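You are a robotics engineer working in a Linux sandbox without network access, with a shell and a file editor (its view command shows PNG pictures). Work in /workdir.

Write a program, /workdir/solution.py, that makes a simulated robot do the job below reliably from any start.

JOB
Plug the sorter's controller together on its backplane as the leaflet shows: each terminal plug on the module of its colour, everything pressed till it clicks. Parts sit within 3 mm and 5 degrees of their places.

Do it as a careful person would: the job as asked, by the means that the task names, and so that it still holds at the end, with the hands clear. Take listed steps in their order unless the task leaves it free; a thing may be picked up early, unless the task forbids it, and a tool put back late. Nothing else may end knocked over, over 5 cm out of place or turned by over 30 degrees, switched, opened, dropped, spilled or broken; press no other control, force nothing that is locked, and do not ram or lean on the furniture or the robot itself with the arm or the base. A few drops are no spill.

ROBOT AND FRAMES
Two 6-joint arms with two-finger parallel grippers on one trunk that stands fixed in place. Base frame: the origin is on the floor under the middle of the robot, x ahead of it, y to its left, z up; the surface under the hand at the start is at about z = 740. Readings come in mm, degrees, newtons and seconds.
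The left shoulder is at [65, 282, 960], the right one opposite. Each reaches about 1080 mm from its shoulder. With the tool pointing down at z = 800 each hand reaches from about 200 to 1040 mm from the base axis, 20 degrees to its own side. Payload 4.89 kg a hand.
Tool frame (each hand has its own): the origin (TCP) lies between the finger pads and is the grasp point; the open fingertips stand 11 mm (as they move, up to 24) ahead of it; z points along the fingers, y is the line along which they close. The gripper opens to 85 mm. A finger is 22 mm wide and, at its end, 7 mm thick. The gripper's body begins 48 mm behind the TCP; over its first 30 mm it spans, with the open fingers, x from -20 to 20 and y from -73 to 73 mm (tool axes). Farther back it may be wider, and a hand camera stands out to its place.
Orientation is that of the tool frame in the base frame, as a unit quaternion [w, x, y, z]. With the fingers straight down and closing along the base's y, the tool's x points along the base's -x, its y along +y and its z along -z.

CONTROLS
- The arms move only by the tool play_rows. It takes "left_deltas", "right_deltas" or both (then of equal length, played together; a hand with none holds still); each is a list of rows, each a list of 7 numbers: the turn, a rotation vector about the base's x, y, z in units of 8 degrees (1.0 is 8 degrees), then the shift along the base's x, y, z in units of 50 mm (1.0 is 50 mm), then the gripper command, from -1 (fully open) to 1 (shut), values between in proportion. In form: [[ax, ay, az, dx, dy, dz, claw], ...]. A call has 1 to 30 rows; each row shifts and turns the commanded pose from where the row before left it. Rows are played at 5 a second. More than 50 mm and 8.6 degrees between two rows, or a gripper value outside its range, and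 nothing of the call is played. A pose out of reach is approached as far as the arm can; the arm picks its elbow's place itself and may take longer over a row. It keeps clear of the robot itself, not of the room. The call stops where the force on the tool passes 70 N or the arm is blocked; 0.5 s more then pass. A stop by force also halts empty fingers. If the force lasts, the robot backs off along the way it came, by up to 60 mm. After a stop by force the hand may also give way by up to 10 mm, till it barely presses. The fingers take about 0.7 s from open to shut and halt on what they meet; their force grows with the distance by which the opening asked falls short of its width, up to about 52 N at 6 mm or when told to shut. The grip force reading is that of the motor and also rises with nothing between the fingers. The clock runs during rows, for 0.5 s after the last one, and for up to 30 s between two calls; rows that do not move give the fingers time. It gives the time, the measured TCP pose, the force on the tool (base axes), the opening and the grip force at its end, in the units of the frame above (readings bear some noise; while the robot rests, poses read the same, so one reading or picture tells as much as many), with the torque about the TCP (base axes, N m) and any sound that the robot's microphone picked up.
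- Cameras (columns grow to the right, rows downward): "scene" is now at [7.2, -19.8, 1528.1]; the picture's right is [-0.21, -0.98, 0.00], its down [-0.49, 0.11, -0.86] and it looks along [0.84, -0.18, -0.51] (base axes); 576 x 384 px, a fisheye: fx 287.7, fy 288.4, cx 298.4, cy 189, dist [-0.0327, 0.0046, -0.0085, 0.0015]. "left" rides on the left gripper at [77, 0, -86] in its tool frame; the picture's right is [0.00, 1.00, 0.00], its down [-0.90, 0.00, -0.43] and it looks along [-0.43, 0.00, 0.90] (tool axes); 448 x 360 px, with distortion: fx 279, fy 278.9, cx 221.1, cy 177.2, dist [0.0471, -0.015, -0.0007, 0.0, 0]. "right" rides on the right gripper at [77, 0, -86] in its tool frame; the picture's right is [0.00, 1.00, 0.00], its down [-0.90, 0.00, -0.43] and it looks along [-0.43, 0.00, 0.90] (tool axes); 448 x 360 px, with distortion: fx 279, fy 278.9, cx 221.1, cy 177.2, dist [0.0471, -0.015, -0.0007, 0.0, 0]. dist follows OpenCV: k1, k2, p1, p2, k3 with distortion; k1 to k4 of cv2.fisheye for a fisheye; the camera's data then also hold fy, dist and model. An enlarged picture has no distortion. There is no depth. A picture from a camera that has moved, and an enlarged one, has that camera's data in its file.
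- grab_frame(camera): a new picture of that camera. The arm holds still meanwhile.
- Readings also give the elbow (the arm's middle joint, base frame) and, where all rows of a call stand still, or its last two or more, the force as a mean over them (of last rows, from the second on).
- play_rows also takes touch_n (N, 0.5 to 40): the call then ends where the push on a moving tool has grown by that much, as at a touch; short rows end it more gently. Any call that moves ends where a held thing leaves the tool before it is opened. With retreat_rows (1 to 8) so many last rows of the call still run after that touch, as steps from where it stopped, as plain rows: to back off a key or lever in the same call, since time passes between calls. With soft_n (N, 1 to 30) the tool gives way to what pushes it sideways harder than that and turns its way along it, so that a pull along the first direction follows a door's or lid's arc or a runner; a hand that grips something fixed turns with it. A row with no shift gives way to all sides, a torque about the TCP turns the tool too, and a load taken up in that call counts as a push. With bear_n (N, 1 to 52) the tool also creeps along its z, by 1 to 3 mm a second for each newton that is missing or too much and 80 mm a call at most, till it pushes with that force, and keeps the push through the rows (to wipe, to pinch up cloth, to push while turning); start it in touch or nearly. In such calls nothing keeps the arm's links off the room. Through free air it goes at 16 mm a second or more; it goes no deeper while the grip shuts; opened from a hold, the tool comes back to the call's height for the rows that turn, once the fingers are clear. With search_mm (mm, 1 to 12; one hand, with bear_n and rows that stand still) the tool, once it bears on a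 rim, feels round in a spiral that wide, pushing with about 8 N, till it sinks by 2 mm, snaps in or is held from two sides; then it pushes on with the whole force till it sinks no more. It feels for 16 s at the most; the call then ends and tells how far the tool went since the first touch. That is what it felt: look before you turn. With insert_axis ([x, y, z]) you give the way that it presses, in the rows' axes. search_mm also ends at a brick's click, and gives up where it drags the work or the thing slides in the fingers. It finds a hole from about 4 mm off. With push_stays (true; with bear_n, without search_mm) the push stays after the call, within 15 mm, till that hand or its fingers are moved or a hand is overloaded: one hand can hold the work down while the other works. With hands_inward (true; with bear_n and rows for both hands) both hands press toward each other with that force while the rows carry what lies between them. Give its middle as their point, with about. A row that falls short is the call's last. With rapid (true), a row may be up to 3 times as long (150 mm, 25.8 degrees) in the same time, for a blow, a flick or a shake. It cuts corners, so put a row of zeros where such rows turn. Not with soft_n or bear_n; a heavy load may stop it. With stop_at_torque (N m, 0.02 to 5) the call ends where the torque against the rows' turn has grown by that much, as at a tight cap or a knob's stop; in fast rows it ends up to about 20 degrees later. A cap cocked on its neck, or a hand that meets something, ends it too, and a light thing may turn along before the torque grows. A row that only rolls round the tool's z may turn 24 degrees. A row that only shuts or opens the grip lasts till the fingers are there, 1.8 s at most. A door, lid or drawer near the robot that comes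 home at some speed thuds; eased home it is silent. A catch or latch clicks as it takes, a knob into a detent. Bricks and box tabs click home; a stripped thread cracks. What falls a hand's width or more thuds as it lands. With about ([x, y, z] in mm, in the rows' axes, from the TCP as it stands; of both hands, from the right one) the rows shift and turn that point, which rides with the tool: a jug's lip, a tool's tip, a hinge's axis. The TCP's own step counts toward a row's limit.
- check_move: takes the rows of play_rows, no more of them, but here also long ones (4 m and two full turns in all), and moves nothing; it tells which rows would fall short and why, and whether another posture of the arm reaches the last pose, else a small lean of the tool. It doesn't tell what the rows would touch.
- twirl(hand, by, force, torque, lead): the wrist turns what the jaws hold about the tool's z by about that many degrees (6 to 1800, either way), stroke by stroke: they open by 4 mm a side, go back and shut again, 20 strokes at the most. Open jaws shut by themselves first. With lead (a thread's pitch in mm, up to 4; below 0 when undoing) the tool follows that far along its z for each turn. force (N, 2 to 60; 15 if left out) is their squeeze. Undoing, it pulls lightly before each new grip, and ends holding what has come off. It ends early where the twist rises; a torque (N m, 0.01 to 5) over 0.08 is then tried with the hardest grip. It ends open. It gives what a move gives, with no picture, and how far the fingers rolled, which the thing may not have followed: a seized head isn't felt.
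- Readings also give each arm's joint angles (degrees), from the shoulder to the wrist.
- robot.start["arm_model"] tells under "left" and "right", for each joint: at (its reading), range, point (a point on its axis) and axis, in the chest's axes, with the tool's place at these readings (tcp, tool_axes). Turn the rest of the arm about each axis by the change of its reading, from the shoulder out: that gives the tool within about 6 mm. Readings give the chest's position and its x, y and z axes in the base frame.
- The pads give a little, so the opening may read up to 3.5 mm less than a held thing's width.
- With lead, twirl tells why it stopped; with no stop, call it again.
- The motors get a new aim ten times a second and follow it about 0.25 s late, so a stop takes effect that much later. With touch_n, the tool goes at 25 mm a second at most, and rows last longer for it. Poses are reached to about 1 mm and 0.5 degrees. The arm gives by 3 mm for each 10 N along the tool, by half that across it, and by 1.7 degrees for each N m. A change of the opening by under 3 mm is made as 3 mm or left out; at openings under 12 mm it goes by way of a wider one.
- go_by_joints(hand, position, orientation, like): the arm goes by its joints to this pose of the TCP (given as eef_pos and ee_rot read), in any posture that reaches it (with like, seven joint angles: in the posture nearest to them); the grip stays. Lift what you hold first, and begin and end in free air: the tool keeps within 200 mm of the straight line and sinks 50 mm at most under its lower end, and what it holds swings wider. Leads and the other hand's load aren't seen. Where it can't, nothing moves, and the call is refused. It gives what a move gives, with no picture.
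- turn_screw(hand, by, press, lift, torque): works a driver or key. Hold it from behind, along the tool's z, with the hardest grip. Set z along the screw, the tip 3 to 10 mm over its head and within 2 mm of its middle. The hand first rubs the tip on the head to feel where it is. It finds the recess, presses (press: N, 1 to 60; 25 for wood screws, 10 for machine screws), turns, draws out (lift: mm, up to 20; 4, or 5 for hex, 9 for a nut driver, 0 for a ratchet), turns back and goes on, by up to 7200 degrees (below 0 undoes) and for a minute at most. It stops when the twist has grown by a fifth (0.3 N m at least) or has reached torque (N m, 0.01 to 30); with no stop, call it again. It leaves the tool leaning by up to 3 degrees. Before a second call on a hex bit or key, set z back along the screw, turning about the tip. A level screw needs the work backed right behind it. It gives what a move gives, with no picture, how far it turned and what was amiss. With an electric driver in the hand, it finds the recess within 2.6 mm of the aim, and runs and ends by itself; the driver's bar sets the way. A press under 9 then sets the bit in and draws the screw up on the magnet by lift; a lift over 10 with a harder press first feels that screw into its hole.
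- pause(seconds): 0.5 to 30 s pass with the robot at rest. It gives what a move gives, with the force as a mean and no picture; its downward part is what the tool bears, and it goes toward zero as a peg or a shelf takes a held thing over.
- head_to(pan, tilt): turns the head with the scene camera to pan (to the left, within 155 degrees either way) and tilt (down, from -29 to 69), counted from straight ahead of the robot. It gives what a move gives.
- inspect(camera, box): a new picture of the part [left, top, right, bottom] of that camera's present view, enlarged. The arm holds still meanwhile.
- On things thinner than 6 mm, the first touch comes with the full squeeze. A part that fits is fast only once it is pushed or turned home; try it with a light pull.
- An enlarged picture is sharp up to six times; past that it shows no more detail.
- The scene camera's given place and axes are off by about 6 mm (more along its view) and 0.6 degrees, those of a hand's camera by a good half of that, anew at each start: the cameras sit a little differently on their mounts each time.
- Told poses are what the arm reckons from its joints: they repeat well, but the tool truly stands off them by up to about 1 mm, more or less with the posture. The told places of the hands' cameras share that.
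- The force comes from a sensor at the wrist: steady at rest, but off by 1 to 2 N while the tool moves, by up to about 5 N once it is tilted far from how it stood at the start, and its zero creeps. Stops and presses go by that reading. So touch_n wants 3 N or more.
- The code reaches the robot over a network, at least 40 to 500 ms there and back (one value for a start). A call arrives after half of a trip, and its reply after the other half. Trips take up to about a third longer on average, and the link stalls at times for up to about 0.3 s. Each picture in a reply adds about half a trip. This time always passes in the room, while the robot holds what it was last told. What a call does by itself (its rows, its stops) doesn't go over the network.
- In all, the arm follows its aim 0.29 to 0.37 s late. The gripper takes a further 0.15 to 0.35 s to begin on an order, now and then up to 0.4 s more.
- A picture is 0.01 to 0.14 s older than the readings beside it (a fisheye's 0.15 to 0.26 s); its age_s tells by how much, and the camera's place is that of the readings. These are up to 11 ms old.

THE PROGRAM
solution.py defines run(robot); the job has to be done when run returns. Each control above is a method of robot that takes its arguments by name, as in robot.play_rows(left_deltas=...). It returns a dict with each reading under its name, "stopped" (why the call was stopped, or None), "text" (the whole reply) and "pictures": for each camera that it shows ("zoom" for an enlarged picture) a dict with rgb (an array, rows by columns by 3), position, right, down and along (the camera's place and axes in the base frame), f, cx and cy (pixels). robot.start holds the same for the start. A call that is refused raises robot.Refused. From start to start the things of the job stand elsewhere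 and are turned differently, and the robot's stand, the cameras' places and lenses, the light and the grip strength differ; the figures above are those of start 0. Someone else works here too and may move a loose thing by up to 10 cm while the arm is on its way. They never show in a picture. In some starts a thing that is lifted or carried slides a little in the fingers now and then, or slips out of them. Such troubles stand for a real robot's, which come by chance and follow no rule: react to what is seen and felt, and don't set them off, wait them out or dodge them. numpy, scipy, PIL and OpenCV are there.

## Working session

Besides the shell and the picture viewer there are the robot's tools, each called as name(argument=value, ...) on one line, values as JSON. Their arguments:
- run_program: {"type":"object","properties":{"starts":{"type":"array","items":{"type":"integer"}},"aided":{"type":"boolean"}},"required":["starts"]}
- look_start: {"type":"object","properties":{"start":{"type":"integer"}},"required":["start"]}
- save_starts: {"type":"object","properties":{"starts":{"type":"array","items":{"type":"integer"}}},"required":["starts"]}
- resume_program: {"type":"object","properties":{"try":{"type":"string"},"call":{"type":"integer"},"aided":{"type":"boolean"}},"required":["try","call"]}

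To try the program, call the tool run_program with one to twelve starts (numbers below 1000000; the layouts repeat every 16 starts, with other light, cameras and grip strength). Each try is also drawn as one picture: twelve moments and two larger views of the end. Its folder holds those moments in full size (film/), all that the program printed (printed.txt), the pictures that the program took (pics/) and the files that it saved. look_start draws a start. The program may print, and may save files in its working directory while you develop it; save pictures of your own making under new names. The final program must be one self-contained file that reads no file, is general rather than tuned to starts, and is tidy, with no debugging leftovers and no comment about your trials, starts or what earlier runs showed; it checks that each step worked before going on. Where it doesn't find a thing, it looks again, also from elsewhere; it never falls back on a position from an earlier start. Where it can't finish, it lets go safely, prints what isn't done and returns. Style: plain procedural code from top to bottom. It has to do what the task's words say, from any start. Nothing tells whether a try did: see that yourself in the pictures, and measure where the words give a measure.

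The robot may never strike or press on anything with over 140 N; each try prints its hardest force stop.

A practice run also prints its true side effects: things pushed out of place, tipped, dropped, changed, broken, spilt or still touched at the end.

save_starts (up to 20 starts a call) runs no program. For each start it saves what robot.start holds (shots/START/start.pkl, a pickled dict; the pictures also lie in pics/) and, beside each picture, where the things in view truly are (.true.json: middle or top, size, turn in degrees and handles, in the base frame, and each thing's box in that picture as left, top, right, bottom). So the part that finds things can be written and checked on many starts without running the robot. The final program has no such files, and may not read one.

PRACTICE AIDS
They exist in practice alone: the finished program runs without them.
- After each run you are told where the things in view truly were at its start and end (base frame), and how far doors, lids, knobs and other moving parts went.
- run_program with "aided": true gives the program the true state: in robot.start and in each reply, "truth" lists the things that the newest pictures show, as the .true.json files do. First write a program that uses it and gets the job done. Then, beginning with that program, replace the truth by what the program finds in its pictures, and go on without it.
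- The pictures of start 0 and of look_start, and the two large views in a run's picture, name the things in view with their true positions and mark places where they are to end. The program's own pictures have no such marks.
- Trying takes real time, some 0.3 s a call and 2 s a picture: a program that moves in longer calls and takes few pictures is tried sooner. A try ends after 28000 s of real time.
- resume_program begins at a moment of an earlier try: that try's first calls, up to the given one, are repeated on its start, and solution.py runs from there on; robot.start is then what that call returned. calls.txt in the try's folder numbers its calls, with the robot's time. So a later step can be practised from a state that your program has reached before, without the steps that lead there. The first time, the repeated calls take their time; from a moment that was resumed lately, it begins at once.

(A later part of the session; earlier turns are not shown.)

```bash
cd /workdir; cat src/30_fit.py src/40_find.py
```

```text
# ----------------------------------------------- fitting models to pictures

def project(view, points):
    """Pixels and depths of base-frame points in a view."""
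    local = (points - view["pose"][:3, 3]) @ view["pose"][:3, :3]
    depth = np.maximum(local[..., 2], 1.0)
    return view["centre"] + view["f"] * local[..., :2] / depth[..., None], depth


def on_level(view, pixels, height):
    """Where the rays of pixels meet a level plane."""
    flat = (np.asarray(pixels, float) - view["centre"]) / view["f"]
    rays = flat @ view["pose"][:3, :2].T + view["pose"][:3, 2]
    eye = view["pose"][:3, 3]
    return eye + rays * (height - eye[2]) / np.minimum(rays[..., 2:], -1e-3)


def inside(view, pixels, margin):
    size = np.array(view["image"].shape[1::-1])
    return np.all((pixels > margin) & (pixels < size - 1 - margin), axis=-1)


def sample(image, pixels):
    """Colours at a rows x columns x 2 array of pixel positions."""
    return cv2.remap(image, pixels.astype(np.float32), None, cv2.INTER_LINEAR,
                     borderMode=cv2.BORDER_REPLICATE)


def flatten(view, bodies):
    """The faces that (model, pose) bodies turn to a view, as linear tests in its pixels."""
    eye, axes = view["pose"][:3, 3], view["pose"][:3, :3]
    size = np.array(view["image"].shape[1::-1])
    tests, surfaces, count = [], [], 0
    for model, pose in bodies:
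        quads, normals = carried(pose, model["quads"]), model["normals"] @ pose[:3, :3].T
        offset = np.sum(normals * (quads[:, 0] - eye), axis=1)
        pixels, depth = project(view, quads)
        shown = ((offset < -1e-3) & (depth.min(1) > 5) & np.all(pixels.max(1) > 0, axis=1)
                 & np.all(pixels.min(1) < size, axis=1))
        corners = pixels[shown] - view["centre"]
        inward = unit(np.roll(corners, -1, axis=1) - corners + 0.0)[..., ::-1] * [1, -1]
        inward[norm(np.roll(corners, -1, axis=1) - corners, axis=2) < 1e-6] = 0
        sides = np.dstack([inward, 1e-3 - np.sum(inward * corners, axis=2)])
        nearness = normals[shown] @ axes / offset[shown, None] / [view["f"], view["f"], 1]
        tests.append(np.concatenate([sides, nearness[:, None]], axis=1))
        surfaces.append(model["surface"][shown] + count)
        count += len(model["paint"])
    backdrop = np.tile([0, 0, 1e-6], (1, 5, 1))
    tests = np.concatenate(tests + [backdrop]).transpose(1, 2, 0).astype(np.float32)
    return {"tests": np.ascontiguousarray(tests), "surface": np.concatenate(surfaces + [[-1]]),
            "centre": view["centre"]}


def cast(flat, pixels):
    """The surface (-1 for none) that shows at each pixel, and its depth."""
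    points = np.ones((pixels.size // 2, 3), np.float32)
    points[:, :2] = pixels.reshape(-1, 2) - flat["centre"]
    surface, depth = np.empty(len(points), int), np.empty(len(points))
    for start in range(0, len(points), 500):
        some = slice(start, start + 500)
        values = points[some] @ flat["tests"]
        nearness = values[4] * (values[:4].min(0) >= 0)
        surface[some] = flat["surface"][nearness.argmax(1)]
        depth[some] = 1 / nearness.max(1)
    return surface.reshape(pixels.shape[:-1]), depth.reshape(pixels.shape[:-1])


def visible_edges(view, flat, model, pose, spacing):
    """Points along a model's unhidden edges: in its own axes, as pixels, and their normals."""
    ends, _ = project(view, carried(pose, model["edges"]))
    along = ends[:, 1] - ends[:, 0]
    counts = np.minimum(norm(along, axis=1) / spacing + 0.7, 100).astype(int)
    edge = np.repeat(np.arange(len(counts)), counts)
    share = (np.arange(len(edge)) - (np.cumsum(counts) - counts)[edge] + 0.5) / counts[edge]
    points = model["edges"][edge, 0] * (1 - share[:, None]) + model["edges"][edge, 1] * share[:, None]
    pixels, depth = project(view, carried(pose, points))
    keep = np.flatnonzero(inside(view, pixels, 5))
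    keep = keep[cast(flat, pixels[keep])[1] > depth[keep] - 0.3]
    return points[keep], pixels[keep], unit(along[edge[keep]])[:, ::-1] * [1, -1]


def surface_colours(model, surfaces, seen):
    """Each surface's colour; one too narrow to be told takes that of its paint."""
    core = np.zeros(surfaces.shape, bool)
    core[:, 1:-1] = (surfaces[:, 1:-1] == surfaces[:, 2:]) & (surfaces[:, 1:-1] == surfaces[:, :-2])
    paints = np.array(model["paint"])
    colours = np.zeros((len(paints), 3))
    for paint in set(model["paint"]):
        where = np.isin(surfaces, np.flatnonzero(paints == paint))
        if where.any():
            colours[paints == paint] = np.median(seen[where], axis=0)
    surfaces, seen = surfaces[core], seen[core]
    for k in np.unique(surfaces[(surfaces >= 0) & (surfaces < len(paints))]):
        colours[k] = np.median(seen[surfaces == k], axis=0)
    return colours


def match_edges(view, model, pose, others, step):
    """Finds a model's edges near where a pose puts them, within four steps of so many pixels.

    The run of colours that the model predicts across each edge is slid over the picture's.
    """
    flat = flatten(view, [(model, pose)] + view["fingers"] + list(others))
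    points, pixels, normals = visible_edges(view, flat, model, pose, 7 + 2 * step)
    if len(points) < 8:
        return None
    across = pixels[:, None] + normals[:, None] * (np.arange(-8.5, 9) * step)[:, None]
    seen = sample(cv2.GaussianBlur(view["image"], (0, 0), 0.7 * step), across)
    surfaces, depth = cast(flat, across[:, 4:14])
    own = (surfaces >= 0) & (surfaces < len(model["paint"]))
    colours = surface_colours(model, surfaces, seen[:, 4:14])
    beyond = np.repeat(seen[:, [3, 14]], 5, axis=1)
    expected = np.diff(np.where(own[..., None], colours[surfaces * own], beyond), axis=1)
    expected = ndimage.gaussian_filter1d(expected, np.hypot(0.7, 0.7 / step), axis=1, mode="constant")
    slopes = sliding_window_view(np.diff(seen, axis=1), 9, axis=1)
    window = np.array([0.3, 0.7, 1, 1, 1, 1, 1, 0.7, 0.3])
    agreement = np.einsum("nscw,nwc,w->ns", slopes, expected, window)
    strength = np.einsum("nwc,nwc,w->n", expected, expected, window)[:, None]
    found = np.einsum("nscw,nscw,w->ns", slopes, slopes, window)
    likeness = agreement / (0.5 * np.sqrt(strength * found) + 0.25 * (strength + found) + 2)
    best = 1 + (likeness - 0.012 * np.arange(-4, 5) ** 2)[:, 1:-1].argmax(1)
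    before, peak, after = (likeness[np.arange(len(best)), best + i] for i in (-1, 0, 1))
    shift = best - 4 + np.clip((after - before) / np.maximum(4 * peak - 2 * (before + after), 1e-6), -1, 1)
    contrast = np.sum(expected[:, 4] ** 2, axis=1)
    clear = contrast / (contrast + 60)
    return {"points": points, "normals": normals, "clear": clear, "view": view,
            "pixels": pixels + normals * (shift * step)[:, None],
            "weights": clear * np.clip((peak - 0.4) / 0.4, 0, 1)}


def misses(match, pose):
    """How many pixels each matched edge point lies from where a pose puts it."""
    pixels, _ = project(match["view"], carried(pose, match["points"]))
    return np.sum((pixels - match["pixels"]) * match["normals"], axis=1)


def refine(model, pose, views, play, others=(), steps=(4, 4, 2, 2, 1, 1), axes=np.eye(3)):
    """The nearby pose that fits the views best, and the share of edges that bear it out.

    play is how far the pose may be off: three shifts and three turns along the given axes.
    """
    spread = np.kron(np.eye(2), axes) * np.asarray(play, float)
    change, matches = np.zeros(6), []
    for step in steps:
        matches = [match_edges(view, model, nudged(pose, spread @ change), others, step) for view in views]
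        matches = [match for match in matches if match]
        if not matches:
            return pose, 0.0
        trust = np.concatenate([match["weights"] for match in matches])
        tried = [nudged(pose, spread @ (change + small)) for small in np.eye(7, 6) * 1e-2]
        errors = np.array([np.concatenate([misses(match, one) for match in matches]) for one in tried]) / step
        slope, update = (errors[:6] - errors[6]) * 1e2, np.zeros(6)
        for scale in (3, 1.5, 1, 0.7, 0.7):
            weights = trust / (1 + ((errors[6] + update @ slope) / scale) ** 2) / 6
            update = -np.linalg.solve(slope * weights @ slope.T + np.eye(6), slope * weights @ errors[6] + change)
        change += update
    pose = nudged(pose, spread @ change)
    good = sum(np.sum(match["weights"] * np.exp(-(misses(match, pose) / steps[-1]) ** 2 / 2)) for match in matches)
    return pose, good / (sum(match["clear"].sum() for match in matches) + 3)


# ------------------------------------------------ finding things in pictures

def ramp(value, low, high):
    return np.clip((value - low) / (high - low), 0, 1)


def balanced(view):
    """A view's picture with its colours scaled so that the bench top has its standard colour."""
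    image = view["image"]
    small = cv2.blur(image, (5, 5))[::4, ::4] + 1
    points = on_level(view, 4 * np.indices(small.shape[:2])[::-1].transpose(1, 2, 0), view["bench"])
    usual = small * USUAL_BALANCE / BENCH_COLOUR
    likely = ((cv2.morphologyEx(small[..., 1], cv2.MORPH_GRADIENT, np.ones((3, 3))) < 9) & (small[..., 1] > 80)
              & (np.ptp(np.log(usual), axis=2) < 0.24) & (norm(points[..., :2] - (750, 0), axis=2) < 750)
              & (points[..., 0] < 1100))
    gain = BENCH_COLOUR / np.median(small[likely], axis=0) if likely.mean() > 0.04 else USUAL_BALANCE
    doubt = ramp((BENCH_COLOUR / gain).max(), 215, 245) * ramp((image * gain / BENCH_COLOUR).min(2), 0.95, 0.7)
    return image * (gain + doubt[..., None] * (USUAL_BALANCE * gain[1] - gain))


def bare_bench(view):
    """The pixels that show nothing but the bench top."""
    image = cv2.GaussianBlur(view["image"], (0, 0), 1.5)
    steep = cv2.morphologyEx(image, cv2.MORPH_GRADIENT, np.ones((3, 3))).max(2)
    ratio = np.log((image + 1) / BENCH_COLOUR)
    plain = (steep < np.clip(3 * np.percentile(steep, 25), 6.5, 10)) & (np.ptp(ratio, axis=2) < 0.1) & (ratio.mean(2) > -0.45)
    _, labels, stats, _ = cv2.connectedComponentsWithStats(ndimage.binary_opening(plain, iterations=2).astype(np.uint8))
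    distance = norm(on_level(view, np.array(image.shape[1::-1]) / 2, view["bench"]) - view["pose"][:3, 3])
    return (labels > 0) & (stats[:, 4] > (60 * view["f"] / distance) ** 2)[labels]


def evened_out(image, bare):
    """The picture with its colours balanced so that the bare bench looks the same everywhere."""
    weight = bare[::8, ::8, None].astype(np.float32)
    sums = cv2.GaussianBlur(np.dstack([image[::8, ::8] / BENCH_COLOUR * weight, weight]), (0, 0), 6) + 0.01
    return image * cv2.resize(sums[..., 3:] / sums[..., :3], image.shape[1::-1])


def paint_maps(image, colour):
    """For each paint of a thing of that colour, how well every pixel agrees with it."""
    hue, saturation, value = cv2.cvtColor(image / BENCH_COLOUR.max(), cv2.COLOR_RGB2HSV).transpose(2, 0, 1)
    maps = {name: ramp(abs((hue - centre + 180) % 360 - 180), 19, 11)
            * ramp(saturation, *((0.33, 0.43) if name == "blue" else (0.24, 0.36))) * ramp(value, 0.12, 0.24)
            for name, centre in HUES.items()}
    maps["blue"] = maps["blue"] * ramp(saturation * value, 0.12, 0.2)
    pale = ramp(saturation, 0.42, 0.32)
    maps["dark"] = maps["hole"] = maps["black"] = ramp(value, 0.72, 0.5) * ramp(saturation * value, 0.24, 0.15)
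    maps["white"] = np.maximum(ramp(saturation, 0.18, 0.11), 0.4 * pale) * ramp(value, 0.45, 0.7)
    maps["grey"] = pale * ramp(value, 0.3, 0.45) * np.clip(ramp(saturation, 0.21, 0.16) + ramp(value, 0.97, 0.8), 0.2, 1)
    maps["bright"] = maps["screw"] = pale * ramp(value, 0.38, 0.58)
    maps["body"] = maps[colour]
    maps["bench"] = ramp(abs(hue - 208), 22, 14) * ramp(abs(saturation - 0.22), 0.08, 0.04) * ramp(value, 0.5, 0.75)
    maps["any"] = np.ones_like(value)
    maps["metal"] = np.maximum(maps["dark"], pale)
    maps["vent"] = np.maximum(np.maximum(maps["body"], maps["dark"]), 0.6)
    maps["around"] = 1 - np.maximum(maps["body"], 0.5 * maps["dark"])
    return maps


def edge_maps(image):
    """For each of eight directions across an edge, how much every pixel's surroundings show one."""
    across, down = (cv2.Sobel(image, cv2.CV_32F, *order) / 8 for order in ((1, 0), (0, 1)))
    xx, xy, yy = ((one * other).sum(2) for one, other in ((across, across), (across, down), (down, down)))
    maps = [np.maximum((xx - yy) * np.cos(twice) + 2 * xy * np.sin(twice), 0) / (xx + yy + 90)
            for twice in np.arange(8) * np.pi / 4]
    return [cv2.GaussianBlur(cv2.dilate(one, np.ones((2, 2))), (0, 0), 0.8) for one in maps]


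def cut_out(view, point, span, size):
    """A square view, size pixels wide, of span mm around a point."""
    pixel, depth = project(view, point)
    scale = size * depth / (span * view["f"])
    image = cv2.GaussianBlur(view["image"], (0, 0), max(0.5, 0.45 / scale))
    warp = np.column_stack([np.eye(2) * scale, size / 2 - pixel * scale])
    return {**view, "image": cv2.warpAffine(image, warp, (size, size), borderMode=cv2.BORDER_REPLICATE),
            "f": view["f"] * scale, "centre": (view["centre"] - pixel) * scale + size / 2}


def paints_at(model, surfaces):
    """The paint that each surface number stands for."""
    names = np.array(model["paint"] + ["hidden", "around"])
    return names[np.minimum(surfaces, len(model["paint"]))]


def slide_search(model, view, poses, leeway, detail=48):
    """Slides a model's look in each pose over the view; gives (score, pose) at its best for each."""
    diagonal = 2 * norm(model["half"])
    slide = int(leeway * detail / diagonal) + 1
    size = 2 * (slide + detail)
    small = cut_out(view, carried(poses[0], model["middle"]), size * diagonal / detail, size)
    paints = paint_maps(small["image"], model["colour"])
    names = sorted(paints)
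    maps = np.array(edge_maps(small["image"]) + [paints[name] for name in names], np.float32).ravel()
    shifts = np.array(list(product(range(-slide, slide + 1), repeat=2)))
    grid = np.array(list(product(np.linspace(-0.5, 0.5, 17) * detail, repeat=2))) + size / 2

    def mean_over(layers, pixels):
        cells = np.clip(pixels.round().astype(int), slide, size - slide - 1) @ [1, size] + layers * size * size
        return maps[cells[:, None] + shifts @ [1, size]].sum(0) / (len(cells) + 1)

    results = []
    for pose in poses:
        flat = flatten(small, [(model, pose)] + small["fingers"])
        _, pixels, normals = visible_edges(small, flat, model, pose, detail / 20)
        sides = pixels + np.array([-1, 1])[:, None, None] * normals
        left, right = paints_at(model, cast(flat, sides)[0])
        outline = (left == "around") != (right == "around")
        direction = np.round(np.arctan2(normals[:, 1], normals[:, 0]) * 8 / np.pi).astype(int) % 8
        beyond = pixels + np.where(left == "around", -2.5, 2.5)[:, None] * normals
        inner = paints_at(model, cast(flat, grid)[0])
        covered = (inner != "around") & (inner != "hidden")
        scores = (0.35 * mean_over(direction[outline], pixels[outline])
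                  + 0.15 * mean_over(direction[left != right], pixels[left != right])
                  + 0.35 * mean_over(8 + np.searchsorted(names, inner[covered]), grid[covered])
                  + 0.15 * mean_over(8 + names.index("around"), beyond[outline]))
        middle = carried(pose, model["middle"])
        place = on_level(small, project(small, middle)[0] + shifts[scores.argmax()], middle[2])
        results.append((scores.max(), shifted(pose, place - middle)))
    return results


def best_few(rated, count, least=0.0):
    """Of (score, pose) pairs, the best poses that differ clearly from each other."""
    poses = []
    for score, pose in sorted(rated, key=lambda pair: -pair[0]):
        if score >= least and len(poses) < count and all(apart(pose, other)[1] > 20 for other in poses):
            poses.append(pose)
    return poses


def mismatch(model, pose, close_up, others):
    """How badly a model in a pose explains a close-up, summed over its pixels."""
    image = close_up["image"]
    paints = paint_maps(image, model["colour"])
    pixels = np.dstack(np.meshgrid(*[np.arange(len(image), dtype=float)] * 2))
    surfaces, _ = cast(flatten(close_up, [(model, pose)] + close_up["fingers"] + list(others)), pixels)
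    around = (surfaces < 0) | (surfaces >= len(model["paint"]))
    weight = (around * (paints["around"] + 0.02)).astype(np.float32)
    drawn = cv2.GaussianBlur(image * weight[..., None], (0, 0), 3) / (cv2.GaussianBlur(weight, (0, 0), 3) + 1e-6)[..., None]
    agreement = paints["around"].copy()
    for k in np.unique(surfaces[~around]):
        where = surfaces == k
        drawn[where] = np.median(image[where], axis=0)
        agreement[where] = paints[model["paint"][k]][where]
    error = np.sum((drawn - image) ** 2, axis=2)
    return np.sum(error / (error + 500)) + 0.7 * np.sum(1 - agreement)


def resting(model, axes, point, level):
    """The pose of a thing with these axes that rests on a level, its middle over a point."""
    middle = np.array([point[0], point[1], level + abs(axes[2]) @ model["half"]])
    return frame(middle - axes @ model["middle"], axes)


def underside(pose):
    """Which of a part's axes points most nearly down."""
    return nearest_axis(-pose[2, :3])


def look_alikes(part, pose):
    """The poses in which a part's body fills nearly the same space."""
    turns = [turn(angle * X) for angle in ((0, 90, 180, 270) if part["sort"] == "module" else (0, 180))]
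    pivot = np.array([0, 0, 28.9]) if part["sort"] == "module" else part["model"]["middle"]
    return [pose @ frame(pivot, one @ other) @ frame(-pivot) for one in turns for other in (np.eye(3), turn(180 * Z))]


def best_pose(part, views, guesses, play, others):
    """Of the guesses and their look-alikes, the pose that explains the views best, and its quality."""
    if not guesses:
        return None, 0.0
    model = part["model"]
    middle, diagonal = carried(guesses[0], model["middle"]), 2 * norm(model["half"])
    wide = max(1.5, diagonal * views[0]["f"] / project(views[0], middle)[1] / 50)
    close_ups = [cut_out(view, middle, 1.25 * diagonal, 110) for view in views]

    def rated(guess, steps):
        pose, share = refine(model, guess, views, play, others, steps)
        return sum(mismatch(model, pose, close_up, others) for close_up in close_ups), share, pose

    steps = np.maximum(1, wide * np.array([1.5] * (len(views) - 1) + [1, 1, 0.5, 0.25]))
    fits = sorted((rated(guess, steps) for guess in guesses), key=lambda fit: fit[0])
    fits += [rated(guess, steps[-3:]) for guess in look_alikes(part, fits[0][2])]
    _, share, pose = min(fits, key=lambda fit: fit[0])
    DEBUG['fits']=sorted([(round(f[0]),round(f[1],2),round(apart(f[2],pose)[1])) for f in fits])  #dbg
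    DEBUG['sc']=round(share,2)  #dbg
    return pose, (share + np.mean([slide_search(model, view, [pose], 0)[0][0] for view in views])) / 2


def find_resting(part, view, point, leeway, others=()):
    """A part that rests on the bench on any of its faces, seen near a point: pose and quality."""
    model, pixel = part["model"], project(view, point)[0]
    poses = []
    for face, yaw in product((-90 * Y, 0 * X, 90 * X, 180 * X), range(0, 360, 15)):
        axes = turn(yaw * Z) @ turn(face)
        spot = on_level(view, pixel, view["bench"] + abs(axes[2]) @ model["half"])
        poses.append(resting(model, axes, spot, view["bench"]))
    guesses = best_few(slide_search(model, view, poses, leeway), 4, 0.42)
    return best_pose(part, [view], guesses, (5, 5, 0.4, 0.05, 0.05, 8), others)


def find_tumbled(part, views, point, others):
    """A part that lies anyhow near a point, seen from several sides: pose and quality."""
    model, play = part["model"], (5, 5, 5, 10, 10, 10)
    turns = [turn(yaw * Z) @ turn(tilt * Y) @ turn(spin * X) for yaw in range(0, 360, 15)
             for tilt, count in ((0, 20), (-18, 20), (-36, 16), (-54, 12), (-72, 8), (-90, 1))
             for spin in np.arange(count) * 360 / count]
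    poses = [frame(point - axes @ model["middle"], axes) for axes in turns]
    rays = [unit(point - view["pose"][:3, 3]) for view in views]
    across = np.array([np.eye(3) - np.outer(ray, ray) for ray in rays])
    for leeway, detail in ((0.55, 32), (0.3, 48)):
        rated = []
        for pose, *found in zip(poses, *[slide_search(model, view, poses, leeway * norm(model["half"]), detail)
                                         for view in views]):
            pull = sum(plane @ (slid - pose)[:3, 3] for plane, (_, slid) in zip(across, found))
            rated.append((np.mean([score for score, _ in found]),
                          shifted(pose, np.linalg.solve(across.sum(0) + 0.03 * np.eye(3), pull))))
        rated.sort(key=lambda pair: -pair[0])
        poses = [alike for _, pose in rated[:120] for alike in look_alikes(part, pose)[:2]]
    pose, _ = best_pose(part, views, best_few(rated, 10), play, others)
    pivot = frame(carried(pose, model["middle"]) + abs(pose[2, :3]) @ model["half"] * Z)
    return best_pose(part, views, [pivot @ frame(axes=turn(7 * axis)) @ inv(pivot) @ pose for axis in (0 * X, *AXES)],
                     play, others)


def evidence(view, colour, known):
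    """How much each pixel speaks for (or against) a thing of a colour beside the known bodies; and their depth."""
    image, bodies = cv2.GaussianBlur(view["image"], (0, 0), 1), known + view["fingers"]
    surfaces, depth = cast(flatten(view, bodies), np.indices(image.shape[:2])[::-1].transpose(1, 2, 0))
    names = np.array([{"body": model["colour"], "vent": "dark"}.get(paint, paint)
                      for model, _ in bodies for paint in model["paint"]] + ["bench"])
    paints = paint_maps(image, colour)
    explained = np.max([paints[name] * ndimage.binary_dilation((names == name)[surfaces], iterations=2)
                        for name in set(names)] + [view["bare"] & (surfaces < 0)], axis=0)
    return np.dstack([(1 - paints["around"]) * (1 - explained) - 0.5 * ramp(paints["around"], 0.5, 1), depth])


def likely_places(part, views, point, reach, known):
    """Points within reach of a point where several views agree on something like a part, the best first."""
    steps = np.arange(-reach, reach, 4.0)
    points = np.stack(np.meshgrid(point[0] + steps, point[1] + steps, views[0]["bench"] + np.arange(2, 140, 4.0)), -1)
    votes = np.zeros(points.shape[:3])
    for view in views:
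        pixels, depth = project(view, points.reshape(len(points), -1, 3))
        value, hidden = sample(evidence(view, part["colour"], known).astype(np.float32), pixels).transpose(2, 0, 1)
        votes += (value * inside(view, pixels, 0) * (depth < hidden)).reshape(votes.shape)
    size = np.sort(part["model"]["half"])[1] / 4
    votes = ndimage.gaussian_filter(np.maximum(votes / len(views), 0) ** 3, 0.7 * size, mode="constant")
    peaks = (votes > 0.004) & (votes >= ndimage.maximum_filter(votes, int(4 * size)))
    dbg('  votes', [(round(v, 3), p.round()) for v, p in sorted(zip(votes[peaks], points[peaks]), key=lambda a: -a[0])[:3]])  #dbg
    return points[peaks][np.argsort(-votes[peaks])]


def outline_mask(view, bodies, margin):
    """The pixels that the bodies cover, and so many more around them."""
    mask = np.zeros(view["image"].shape[:2], np.uint8)
    for model, pose in bodies:
        pixels, depth = project(view, carried(pose, model["quads"].reshape(-1, 3)))
        if depth.min() > 5:
            cv2.fillConvexPoly(mask, cv2.convexHull(pixels.round().astype(np.int32)), 1)
    return cv2.dilate(mask, np.ones((2 * margin + 1,) * 2)) > 0


def colour_spots(part, view, known):
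    """Where a view shows a patch of a part's colour that no known body accounts for.

    Gives (how freely the patch stands, how far it is from the picture's edge, point).
    """
    half = np.sort(part["model"]["half"])
    level = view["bench"] + half[0]
    size = np.array(view["image"].shape[1::-1])
    scale = view["f"] / project(view, on_level(view, size / 2, level))[1]
    image = cv2.GaussianBlur(view["image"], (0, 0), 1)
    unexplained = (~view["bare"] & ~outline_mask(view, known + view["fingers"], 4)).astype(np.float32)
    sharp = unexplained * (cv2.morphologyEx(image, cv2.MORPH_GRADIENT, np.ones((3, 3))).max(2) > 14)
    body = paint_maps(image, part["colour"])["body"] * unexplained
    body *= cv2.GaussianBlur(sharp, (0, 0), 0.8 * half[1] * scale) * half[1] * scale > 1.0
    density = cv2.GaussianBlur(body.astype(np.float32), (0, 0), 0.6 * half[1] * scale)
    peaks = np.argwhere((density > 0.3) & (density >= ndimage.maximum_filter(density, int(3 * half[1] * scale))))
    clutter = cv2.erode(unexplained, np.ones((int(9 * scale) | 1,) * 2))
    circle = np.array([[turn(angle * Z)[:2, 0] for angle in range(0, 360, 10)]]) * (norm(half) + 14) * scale
    return [(1 - sample(clutter, pixel + circle).mean(), min(*pixel, *(size - pixel)), on_level(view, pixel, level))
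            for pixel in peaks[:, ::-1] if inside(view, pixel, 0.9 * half[2] * scale)]


def edge_distance(cell, point):
    return cv2.pointPolygonTest(cell["bench outline"], (float(point[0]), float(point[1])), True)


def on_bench(cell, point, margin):
    """Whether a point is on the bench, that far from its edges, and roughly within reach."""
    return edge_distance(cell, point) > margin and np.hypot(point[0] - 60, abs(point[1]) - 420) < 1140


def find_in_views(cell, part, views, known):
    """The pose of what looks most like a part in the views, apart from known bodies; or None."""
    radius = norm(part["model"]["half"])
    spots = [(*spot, view) for view in views for spot in colour_spots(part, view, known)]
    tried, found = list(part["not at"]), [(0, None)]
    for freedom, _, point, view in sorted(spots, key=lambda spot: -spot[1]):
        if freedom > 0.4 and on_bench(cell, point, 8) and all(norm((point - other)[:2]) > radius for other in tried):
            near = [body for body in known if norm(body[1][:3, 3] - point) < norm(body[0]["half"]) + 100]
            pose, quality = find_resting(part, view, point, 0.6 * radius, near)
            DEBUG.setdefault('log',[]).append((point.round(),round(quality,2),DEBUG.get('sc'),DEBUG.get('fits'),round(float(freedom),2)))  #dbg
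            tried.append(point)
            if quality > 0.55:
                found.append((quality + 0.4 * freedom, pose))
    return max(found, key=lambda one: one[0])[1]
```

```bash
cd /workdir; cat src/50_arm.py src/60_look.py
```

```text
# ------------------------------------------------- reach and room of the arms

def wrist_of(hand, place, along):
    """For a tool at a place pointing along a direction: the wrist's middle, the link
    that leads to it, the elbow's axis, and how far the arm is stretched."""
    wrist = place - 242 * along
    x, y, z = wrist - (60, 420 * SIDE[hand], 960)
    swing = np.arctan2(y, x) + SIDE[hand] * np.arcsin(134 / max(np.hypot(x, y), 134))
    ahead, across = np.array([[np.cos(swing), np.sin(swing), 0], [-np.sin(swing), np.cos(swing), 0]])
    link = unit(along @ ahead * Z - along[2] * ahead)
    forearm = np.array([x, y, z]) - 100 * link
    return wrist, link, across, np.hypot(forearm @ ahead, forearm[2])


def roll_of(hand, tool):
    """The angle of the arm's last joint."""
    link = wrist_of(hand, tool[:3, 3], tool[:3, 2])[1]
    return np.degrees(np.arctan2(tool[:3, 1] @ link, -tool[:3, 0] @ link))


def rolled(hand, place, along, roll):
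    """The tool's pose at a place, pointing along a direction, with the last joint at an angle."""
    link = wrist_of(hand, place, along)[1]
    return frame(place, turn(roll * along) @ np.column_stack([-link, np.cross(link, along), along]))


def reaches(hand, tool, reserve=1.0):
    _, _, across, stretch = wrist_of(hand, tool[:3, 3], tool[:3, 2])
    return (200 < stretch < 815 - 6 * reserve and abs(across @ tool[:3, 2]) < 0.92
            and abs(roll_of(hand, tool)) < 174 - 3 * reserve)


@lru_cache(maxsize=None)
def hand_balls(opening):
    """Balls (x, y, z, radius) that fill the hand, in the tool's axes."""
    tip, gap = fingertip(opening), opening / 2
    finger = [(x, gap + 3.75, tip - 3.75 - 6 * k, 3.75) for x in (-7.25, -2.4, 2.4, 7.25) for k in range(6)]
    finger += [(x, gap + 9.5, tip - 11 - 7 * k, 4.5) for x in (-4, 4) for k in range(5)]
    finger += [(x, gap + y, tip - 47, 11) for x in (-9, 9) for y in (9, 22)]
    finger += list(np.linspace((0, gap + 22, tip - 52, 14), (0, 61, -62 - 0.28 * opening, 14), 4))
    body = [(0, y, z, 26) for y in (-24, 0, 24) for z in (-72, -92)]
    body += [(0, 0, z, 46) for z in range(-125, -240, -25)]
    body += [(80, 0, -100, 25), (50, 0, -112, 20), (-42, 0, -93, 19), (-42, 0, -111, 19)]
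    return np.vstack([finger, np.array(finger) * (1, -1, 1, 1), body])


def arm_balls(hand, tool, opening, load=None):
    """Middles and radii of balls that fill the hand, the wrist and a held (model, pose in the tool)."""
    balls = hand_balls(round(opening))
    if load:
        model, pose = load
        balls = np.vstack([balls, np.column_stack([carried(pose, lattice(model, 3, 3)), np.full(27, 5)])])
    wrist, link, across, _ = wrist_of(hand, tool[:3, 3], tool[:3, 2])
    joints = [wrist, wrist - 100 * link, wrist - 100 * link + 127 * SIDE[hand] * across]
    return np.vstack([carried(tool, balls[:, :3]), joints]), np.append(balls[:, 3], [78] * 3)


def boxes_of(bodies, growth=0.0):
    """The boxes that make up some bodies: their poses and their half sizes."""
    boxes = [(pose @ frame(middle), half + growth) for model, pose in bodies for middle, half in model["boxes"]]
    return [np.array(column) for column in zip(*boxes)]


def fixtures(cell):
    return [(backplane_model(), cell["plate"]), cell["leaflet"]]


def obstacles(cell, bodies, floor=0.0):
    """The boxes of the bodies, the backplane, the leaflet and the bench, whose top may be taken higher."""
    bench = {"boxes": [(-500 * Z, np.array([2000, 2000, 500 + floor]))]}
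    return boxes_of([(bench, cell["plate"])] + fixtures(cell) + bodies)


def gaps(points, boxes):
    """The distance of every point from every box."""
    poses, halves = boxes
    local = (points - poses[:, None, :3, 3]) @ poses[:, :3, :3]
    return norm(np.maximum(abs(local) - halves[:, None], 0), axis=2)


def room(balls, boxes):
    return np.min(gaps(balls[0], boxes) - balls[1])


def backed(tool, distance):
    return tool @ frame((0, 0, -distance))


# -------------------------------------------------------------------- moving

def tool_pose(cell, hand):
    w, x, y, z = cell["reading"][hand + "_ee_rot"]
    return frame(cell["reading"][hand + "_eef_pos"], Rotation.from_quat([x, y, z, w]).as_matrix())


def force_on(cell, hand):
    return np.array(cell["reading"][hand + "_force"], float)


def call(cell, control, **arguments):
    try:
        return getattr(cell["robot"], control)(**arguments)
    except cell["robot"].Refused as refusal:
        raise Trouble(refusal) from None


def play(cell, hand, poses, rest=2, **options):
    """Takes a hand through poses and lets it rest for some rows; tells why it was stopped, if it was."""
    claw = 1 - 2 * np.clip(cell["opening"][hand] / FULL_OPENING, 0, 1)
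    poses = [tool_pose(cell, hand)] + list(poses)
    rows = [[*turn_of(after @ inv(before)) / 8, *(after - before)[:3, 3] / 50, claw]
            for before, after in zip(poses, poses[1:])]
    rows = np.array(rows + [[0] * 6 + [claw]] * rest, float).tolist()
    for first in range(0, len(rows), 30):
        cell["reading"] = call(cell, "play_rows", **{hand + "_deltas": rows[first:first + 30]}, **options)
        cell["clicked"] |= any(sound in str(cell["reading"].get("heard")) for sound in ("snap", "click"))
        dbg_reply(cell["reading"], hand)  #dbg
        if cell["reading"]["stopped"]:
            return cell["reading"]["stopped"]
    return None


def glide(hand, start, goal, stride):
    """Poses along a straight line, turning the way that the last joint allows."""
    rolls = roll_of(hand, start), roll_of(hand, goal)

    def between(share):
        blend = (1 - share) * start + share * goal
        return rolled(hand, blend[:3, 3], unit(blend[:3, 2]), (1 - share) * rolls[0] + share * rolls[1])

    coarse = [between(share) for share in np.linspace(0, 1, 9)]
    count = int(8 * np.max([np.divide(apart(*pair), (stride, 7.5)) for pair in zip(coarse, coarse[1:])])) + 1
    return [between(k / count) for k in range(1, count + 1)]


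def move(cell, hand, goal, stride=20.0):
    stopped = play(cell, hand, glide(hand, tool_pose(cell, hand), goal, stride))
    if stopped:
        raise Trouble(stopped)


def feel(cell, hand, goal, force=7.0, stride=5.0):
    """Creeps to a pose; tells why it stopped on the way, if it did."""
    return play(cell, hand, glide(hand, tool_pose(cell, hand), goal, stride), touch_n=force)


def set_fingers(cell, hand, opening):
    cell["opening"][hand] = opening
    play(cell, hand, [], 3)
    return cell["reading"][hand + "_width"]


def bodies_of(parts):
    return [(part["model"], part["pose"]) for part in parts if part["pose"] is not None]


def all_but(cell, part):
    return [other for other in cell["parts"] if other is not part]


def find_way(cell, hand, goal):
    """The lowest way to above a pose that passes over everything; parts come to the backplane from its front."""
    start, held = tool_pose(cell, hand), cell["held"]
    load = (held["model"], held["in hand"]) if held else None
    opening = max(cell["opening"][hand], cell["reading"][hand + "_width"])
    boxes = obstacles(cell, bodies_of(all_but(cell, held)), (CARRYING_HEIGHT if held else CRUISING_HEIGHT) - 10)

    def clear(pose):
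        return room(arm_balls(hand, pose, opening, load), boxes) > 10

    def raised(pose):
        return next(filter(clear, (shifted(pose, rise * Z) for rise in range(0, 200, 5))), pose)

    first, last = raised(start), raised(goal)
    inward = [rolled(hand, np.array([660, 350 * SIDE[hand], pose[2, 3]]), pose[:3, 2], roll_of(hand, pose))
              for pose in (first, last)]
    routes = [[first, last], [first, *inward, last]]
    across, back, _ = carried(inv(cell["plate"]), goal[:3, 3])
    if held and abs(across) < 150 and back > -125:
        front = shifted(last, -(back + 175) * cell["plate"][:3, 1])
        routes.insert(0, [first, shifted(front, (first - front)[2, 3] * Z), front, last])
    for lead_in, route, extra in product((0, 4), routes, range(0, 240, 10)):
        level = min(first[2, 3], last[2, 3]) + extra
        stops = [shifted(pose, max(0, level - pose[2, 3]) * Z) for pose in route]
        way = [pose for pair in zip(stops, stops[1:]) for pose in [pair[0], *glide(hand, *pair, 30)]]
        if all(reaches(hand, pose, 0) for pose in way[lead_in:]) and all(map(clear, way)):
            return glide(hand, start, stops[0], 25) + way
    raise Trouble("no free way for the arm")


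def travel(cell, hand, goal):
    """Takes a hand to a pose: up, across and gently down. The other hand is parked first."""
    for other in cell["out"] - {hand}:
        park(cell, other)
    cell["out"].add(hand)
    way = find_way(cell, hand, goal)
    stopped = play(cell, hand, way) or (way[-1][2, 3] > goal[2, 3] + 1 and feel(cell, hand, goal))
    if stopped:
        raise Trouble(stopped)
    if max(apart(tool_pose(cell, hand), goal)) > 2.5 and feel(cell, hand, goal):
        raise Trouble("the hand met something")
    if max(apart(tool_pose(cell, hand), goal)) > 4:
        raise Trouble("the arm fell short")


def park(cell, hand):
    goal = rolled(hand, np.array([430, 600 * SIDE[hand], cell["plate"][2, 3] + 310]), -Z, 0)
    cell["out"].discard(hand)
    stopped = play(cell, hand, find_way(cell, hand, goal))
    if stopped:
        cell["out"].add(hand)
        raise Trouble(stopped)


# ------------------------------------------------------------------- looking

def told_pose(picture):
    axes = np.column_stack([picture["right"], picture["down"], picture["along"]])
    return frame(picture["position"], Rotation.from_matrix(axes).as_matrix())


def as_view(cell, camera, picture):
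    """A picture with its colours balanced on the bench's, and with its camera's corrected pose."""
    told = told_pose(picture)
    view = {"told": told, "pose": told @ cell["mount"][camera], "f": picture["f"], "bench": cell["plate"][2, 3],
            "centre": np.array([picture["cx"], picture["cy"]]), "image": picture["rgb"].astype(np.float32),
            "fingers": []}
    DEBUG['zoom'] = view['n'] = DEBUG.get('zoom', -1) + 1; view['camera'] = camera  #dbg
    view["image"] = balanced(view)
    view["bare"] = bare_bench(view)
    view["image"] = evened_out(view["image"], view["bare"])
    return view


def head_view(cell, pan, tilt):
    call(cell, "head_to", pan=pan, tilt=tilt)
    lens = cell["robot"].start["pictures"]["scene"]
    box = [int(lens[centre] + side * 0.192 * lens["f"]) for side in (-1, 1) for centre in ("cx", "cy")]
    return as_view(cell, "scene", call(cell, "inspect", camera="scene", box=box)["pictures"]["zoom"])


def hand_view(cell, hand, point, radius):
    """A hand camera's enlarged view of so many mm around a point."""
    lens, tool = cell["robot"].start["pictures"][hand], tool_pose(cell, hand)
    size = np.array(lens["rgb"].shape[1::-1])
    pixel, depth = project({"pose": tool @ cell["lens on tool"][hand], "f": lens["f"],
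                            "centre": np.array([lens["cx"], lens["cy"]])}, point)
    half = size * min(0.5, radius * lens["f"] / depth / size[1])
    pixel = np.clip(pixel, half, size - half)
    box = np.round([*pixel - half, *pixel + half]).astype(int).tolist()
    view = as_view(cell, hand, call(cell, "inspect", camera=hand, box=box)["pictures"]["zoom"])
    view["fingers"] = [(fingers_model(round(cell["reading"][hand + "_width"])), tool)]
    return view


def look_down(cell, point, radius, distance=120, bearing=0, hands=tuple(SIDE), twist=0, slant=8):
    """The handiest hand's view of a point, as nearly from a bearing and at a slant as it reaches.

    twist takes the camera round the tool.
    """
    boxes = obstacles(cell, bodies_of(cell["parts"]))
    choices = []
    for hand, lean, swing in product(hands, (8, 20, 32, 44), range(-180, 180, 20)):
        axes = turn((bearing + swing) * Z) @ turn((180 - lean) * Y) @ turn(twist * Z)
        tool = frame(point - axes @ (15, 0, distance), axes)
        if reaches(hand, tool, 3) and room(arm_balls(hand, tool, FULL_OPENING), boxes) > 20:
            cost = abs(lean - slant) + abs(swing) / 4 + 15 * (hand not in cell["out"]) - 0.04 * SIDE[hand] * point[1]
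            choices.append((cost, hand, tool))
    if not choices:
        raise Trouble("no hand gets a view of it")
    _, hand, tool = min(choices, key=lambda choice: choice[0])
    cell["opening"][hand] = FULL_OPENING
    travel(cell, hand, tool)
    return hand_view(cell, hand, point, radius)


def look_around(cell, point, radius, distance):
    """Views of a point from up to five sides."""
    views = []
    for bearing, twist, slant in ((0, 135, 8), (-50, 40, 22), (0, 0, 22), (50, -40, 22), (0, -135, 8)):
        with suppress(Trouble):
            views.append(look_down(cell, point, radius, distance, bearing, twist=twist, slant=slant))
    return views


def calibrate(views, plate, plate_play):
    """From views of the backplane and the fingers: how their camera sits off its told pose,
    and the backplane's pose."""
    model, on_plate, on_fingers = backplane_model(), [], []
    for view in views:
        guesses = plate, slide_search(model, view, [plate], 25, 128)[0][1]
        pose, share = max((refine(model, guess, [view], (6, 6, 8, 0.6, 0.6, 2), steps=(5, 4, 4, 3, 2, 2, 1, 1))
                           for guess in guesses), key=lambda fit: fit[1])
        dbg('  plate view', round(share, 2), pose[:3, 3].round(1))  #dbg
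        if share > 0.45:
            on_plate.append(match_edges(view, model, pose, (), 1))
    if 2 * len(on_plate) < len(views):
        raise Trouble("the backplane does not show clearly")
    play = np.array([3, 3, 4, 0.4, 0.4, 0.4, plate_play, plate_play, plate_play, 0.01, 0.01, plate_play / 4])

    def adopt(values):
        mount = nudged(np.eye(4), values[:6] * play[:6])
        for view in views:
            view["pose"][:] = view["told"] @ mount
        return mount, nudged(plate, values[6:] * play[6:])

    def errors(values):
        _, pose = adopt(values)
        return np.concatenate([values] + [np.arcsinh(misses(match, where)) * np.sqrt(match["weights"] / 20)
                                          for match, where in [*product(on_plate, [pose]), *on_fingers] if match])

    values = least_squares(errors, np.zeros(12)).x
    for step in (5, 4, 3, 2, 2, 1):
        adopt(values)
        on_fingers = [(match_edges({**view, "fingers": []}, fingers, tool, (), step), tool)
                      for view in views for fingers, tool in view["fingers"]]
        values = least_squares(errors, values).x
    return adopt(values)


def find_backplane(cell, views):
    """Finds the backplane in the head's views, then calibrates all three cameras on it."""
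    model, fits = backplane_model(), []
    for view in views:
        middle = on_level(view, np.array(view["image"].shape[1::-1]) / 2, view["bench"])
        guesses = [frame(middle, turn((yaw - 90) * Z)) for yaw in range(-24, 25, 4)]
        guess = best_few(slide_search(model, view, guesses, 220, 64), 1)[0]
        pose, share = refine(model, guess, [view], (10, 10, 12, 0.5, 0.5, 4), steps=(3, 3, 2, 2, 1, 1))
        shown = inside(view, project(view, carried(pose, model["quads"]))[0], 0).mean()
        fits.append((share * shown, pose, view))
        if share * shown > 0.6:
            break
    quality, pose, view = max(fits, key=lambda fit: fit[0])
    dbg('plate', round(quality, 2), len(fits), pose[:3, 3].round(1))  #dbg
    if quality < 0.3:
        raise Trouble("the backplane is not in sight")
    cell["plate"] = frame(pose[:3, 3], turn(heading(pose[:3, 0]) * Z))
    map_bench(cell, views)
    plates = []
    for hand, side in SIDE.items():
        point = carried(cell["plate"], (-25 * side, -35, 20))
        close = [look_down(cell, point, 125, distance, bearing * side, [hand])
                 for bearing, distance in ((-100, 130), (-50, 190), (0, 110), (60, 130))]
        cell["mount"][hand], cell["plate"] = calibrate(close, cell["plate"], 10)
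        plates.append(cell["plate"])
        dbg(hand, 'mount', cell["mount"][hand][:3, 3].round(2), turn_of(cell["mount"][hand]).round(2), 'plate', plates[-1][:3, 3].round(2), round(heading(plates[-1][:, 0]), 2))  #dbg
    mean = np.mean(plates, axis=0)
    cell["plate"] = frame(mean[:3, 3], turn(heading(mean[:3, 0]) * Z))
    cell["mount"]["scene"], _ = calibrate([view], cell["plate"], 0.01)
    for part in cell["parts"]:
        part["home"] = cell["plate"] @ part["seat"]
    for view in views:
        view.update(pose=view["told"] @ cell["mount"]["scene"], bench=mean[2, 3])


def marked(views, masks, points):
    """Whether any of the views' masks is set where it shows each of a grid of points."""
    result = np.zeros(points.shape[:2], bool)
    for view, mask in zip(views, masks):
        pixels, _ = project(view, points)
        result |= inside(view, pixels, 2) & (sample(mask.astype(np.float32), pixels) > 0.5)
    return result


def bench_grid(cell):
    """Points on the bench's level, 5 mm apart, in rows along the backplane: its own and the base's."""
    across, back = np.meshgrid(np.arange(-1000, 1001, 5.0), np.arange(-600, 331, 5.0))
    points = np.dstack([across, back, 0 * back])
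    return points, carried(cell["plate"], points)


def map_bench(cell, views):
    """Finds the bench's outline and the leaflet, which hides the bench behind the backplane."""
    local, points = bench_grid(cell)
    labels, _ = ndimage.label(marked(views, [view["bare"] for view in views], points))
    bare = labels == 1 + np.bincount(labels.ravel(), minlength=2)[1:].argmax()
    if not bare.any():
        raise Trouble("the bench is not in sight")
    cell["bench outline"] = cv2.convexHull(points[bare][:, :2].astype(np.float32))
    across, foot = local[0, :, 0], np.where(bare, local[..., 1], 60).max(0)
    middle = abs(across) < 110
    line = least_squares(lambda line: np.polyval(line, across[middle]) - foot[middle],
                         [0, np.median(foot[middle])], loss="cauchy", f_scale=4).x
    labels, _ = ndimage.label((foot < np.polyval(line, across) + 30) & (abs(across) < 330) | middle)
    left, right = across[labels == labels[middle][0]][[0, -1]]
    pose = frame((0, line[1] + 8, 0), turn(heading((1, line[0])) * Z) @ turn(-LEAFLET_LEAN * X))
    cell["leaflet"] = build("any", block(right - left, 80, 0, 320, 0, "body", (left + right) / 2, 40)), cell["plate"] @ pose
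    dbg('leaflet', line.round(2), left, right)  #dbg


def find_free_spots(cell, views):
    """Places on the bench with nothing around them but the parts."""
    _, points = bench_grid(cell)
    masks = [view["bare"] | outline_mask(view, bodies_of(cell["parts"]), 22) for view in views]
    free = ndimage.distance_transform_edt(ndimage.binary_closing(marked(views, masks, points)), 5) > 65
    cell["spots"] = np.array([point for point in points[::5, ::5][free[::5, ::5]] if on_bench(cell, point, 110)])


def survey(cell):
    """With both hands out of the way, the head's views of the whole bench."""
    for hand in sorted(cell["out"]):
        park(cell, hand)
    return [head_view(cell, pan, tilt) for pan, tilt in
            ((0, 38), (20, 38), (-20, 38), (-40, 38), (-36, 53), (-12, 53), (12, 53), (36, 53), (40, 38))]


def find_loose_parts(cell, views):
    """Finds the loose parts, those in plain colours last. One that does not show keeps its last pose."""
    known = fixtures(cell) + bodies_of(part for part in cell["parts"] if part["seated"])
    loose = [part for part in cell["parts"] if not part["seated"]]
    for part in sorted(loose, key=lambda part: (part["colour"] not in HUES, -norm(part["model"]["half"]))):
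        DEBUG['log'] = []  #dbg
        pose = find_in_views(cell, part, views, known)
        DEBUG.setdefault('logs', {})[id(part)] = DEBUG['log']  #dbg
        if pose is not None:
            part["pose"] = pose
            known.append((part["model"], pose))


def middle_of(part):
    return carried(part["pose"], part["model"]["middle"])


def bodies_around(cell, part, point=None):
    """The other things near a part, or near a point where it may be, which may hide some of it."""
    point = middle_of(part) if point is None else point
    near = bodies_of(all_but(cell, part)) + fixtures(cell)[:1]
    return [(model, pose) for model, pose in near if norm(pose[:3, 3] - point) < norm(model["half"]) + 110]


def steps_for(view, point):
    """Steps for refine that catch edges up to about 5 mm off."""
    scale = view["f"] / project(view, point)[1]
    return np.maximum(1, scale * np.array([1.5, 1.2, 0.8, 0.5, 0.3, 0.3]))


def track(cell, part, view):
    """Refits a resting part's pose to a view; tells whether the part shows where it is thought to be."""
    pose, share = refine(part["model"], part["pose"], [view], (3, 3, 0.5, 0.1, 0.1, 4), bodies_around(cell, part),
                         steps_for(view, middle_of(part)))
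    dbg('  track', part['name'], round(share, 2), np.round(apart(pose, part['pose']), 1))  #dbg
    if share > 0.42:
        part["pose"] = pose
    return share > 0.42


def has_room(cell, part, pose):
    """Whether a part can be in a pose without being inside the bench or the controller."""
    boxes = obstacles(cell, bodies_of(other for other in cell["parts"] if other["seated"]))
    return gaps(carried(pose, lattice(part["model"], 5, 0.45 * part["model"]["half"])), boxes).min() > 0


def examine(cell, part):
    """Looks closely where a part is thought to rest; tells whether it is there, and notes how it lies."""
    point = middle_of(part)
    view = look_down(cell, point, 45 + norm(part["model"]["half"]))
    for other in all_but(cell, part):
        if other["pose"] is not None and not other["seated"] and inside(view, project(view, middle_of(other))[0], 15):
            track(cell, other, view)
    dbg_keep('examine', cell, part, [view], point)  #dbg
    pose, quality = find_resting(part, view, point, 18, bodies_around(cell, part))
    dbg_view('examine', view, part, pose, round(quality, 2), DEBUG.get('sc'), DEBUG.get('fits', [])[:4])  #dbg
    found = quality > 0.62 and has_room(cell, part, pose)
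    if found:
        part["pose"] = pose
    return found


def study(cell, part, point):
    """Looks at a point from all sides; tells whether a part is there, and notes how it lies, even askew."""
    model, level = part["model"], cell["plate"][2, 3]
    radius = 40 + norm(model["half"])
    views = look_around(cell, point, radius, 135)
    if len(views) < 2:
        return False
    dbg_keep('study', cell, part, views, point)  #dbg
    others = bodies_around(cell, part, point)
    point = next(iter(likely_places(part, views, point, radius, others + [cell["leaflet"]])), point)
    inner = point + np.array(AXES) * model["half"].min()
    hidden = [np.mean(cast(flatten(view, others), project(view, inner)[0])[1] < project(view, inner)[1]) for view in views]
    views = [view for view, share in zip(views, hidden) if share <= max(0.5, sorted(hidden)[1])]
    pose, quality = find_tumbled(part, views, point, others)
    for view in views: dbg_view('study', view, part, pose, *([round(quality, 2), DEBUG.get('sc'), DEBUG.get('fits', [])[:5], point.round()] if view is views[0] else []))  #dbg
    if quality < 0.5 or not has_room(cell, part, pose):
        return False
    flat = resting(model, aligning(pose[:3, :3] @ underside(pose), -Z) @ pose[:3, :3], carried(pose, model["middle"]), level)
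    part["pose"] = flat if max(apart(flat, pose)) < 3 else pose
    return True


def leads(cell, part, last_seen):
    """Places where a lost part may be: by the head's views, then by the hands' views of the whole bench."""
    views = survey(cell)
    find_loose_parts(cell, views)
    known, pose = fixtures(cell) + bodies_of(all_but(cell, part)), part["pose"]
    part["pose"] = None
    middle = carried(cell["plate"], (0, -10, 30))
    grid = [point for point in bench_grid(cell)[1][::36, 10::42].reshape(-1, 3) if on_bench(cell, point, 0)]
    for point in [last_seen] + sorted(grid + [middle], key=lambda point: norm(point - last_seen)):
        if pose is not None:
            yield carried(pose, part["model"]["middle"])
            pose = find_in_views(cell, part, views, known)
        close = look_around(cell, point, 200, 210)
        dbg_keep('wide', cell, part, close, point)  #dbg
        for place in likely_places(part, close, point, 170, known)[:3] if close else ():
            if on_bench(cell, place, 0) and all(norm(place - other) > 25 for other in part["not at"]):
                yield place


def locate(cell, part):
    """Finds out exactly how a loose part lies: where it was left or, failing that, by a search."""
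    if part["pose"] is not None and not part["in doubt"] and examine(cell, part):
        return
    if part["pose"] is not None:
        part["last seen"] = middle_of(part)
    part.update({"pose": None, "in doubt": False, "not at": []})
    for point in leads(cell, part, part.get("last seen", cell["plate"][:3, 3])):
        if study(cell, part, point):
            return
        part["not at"].append(point)
    raise Trouble("it is nowhere to be seen")
```

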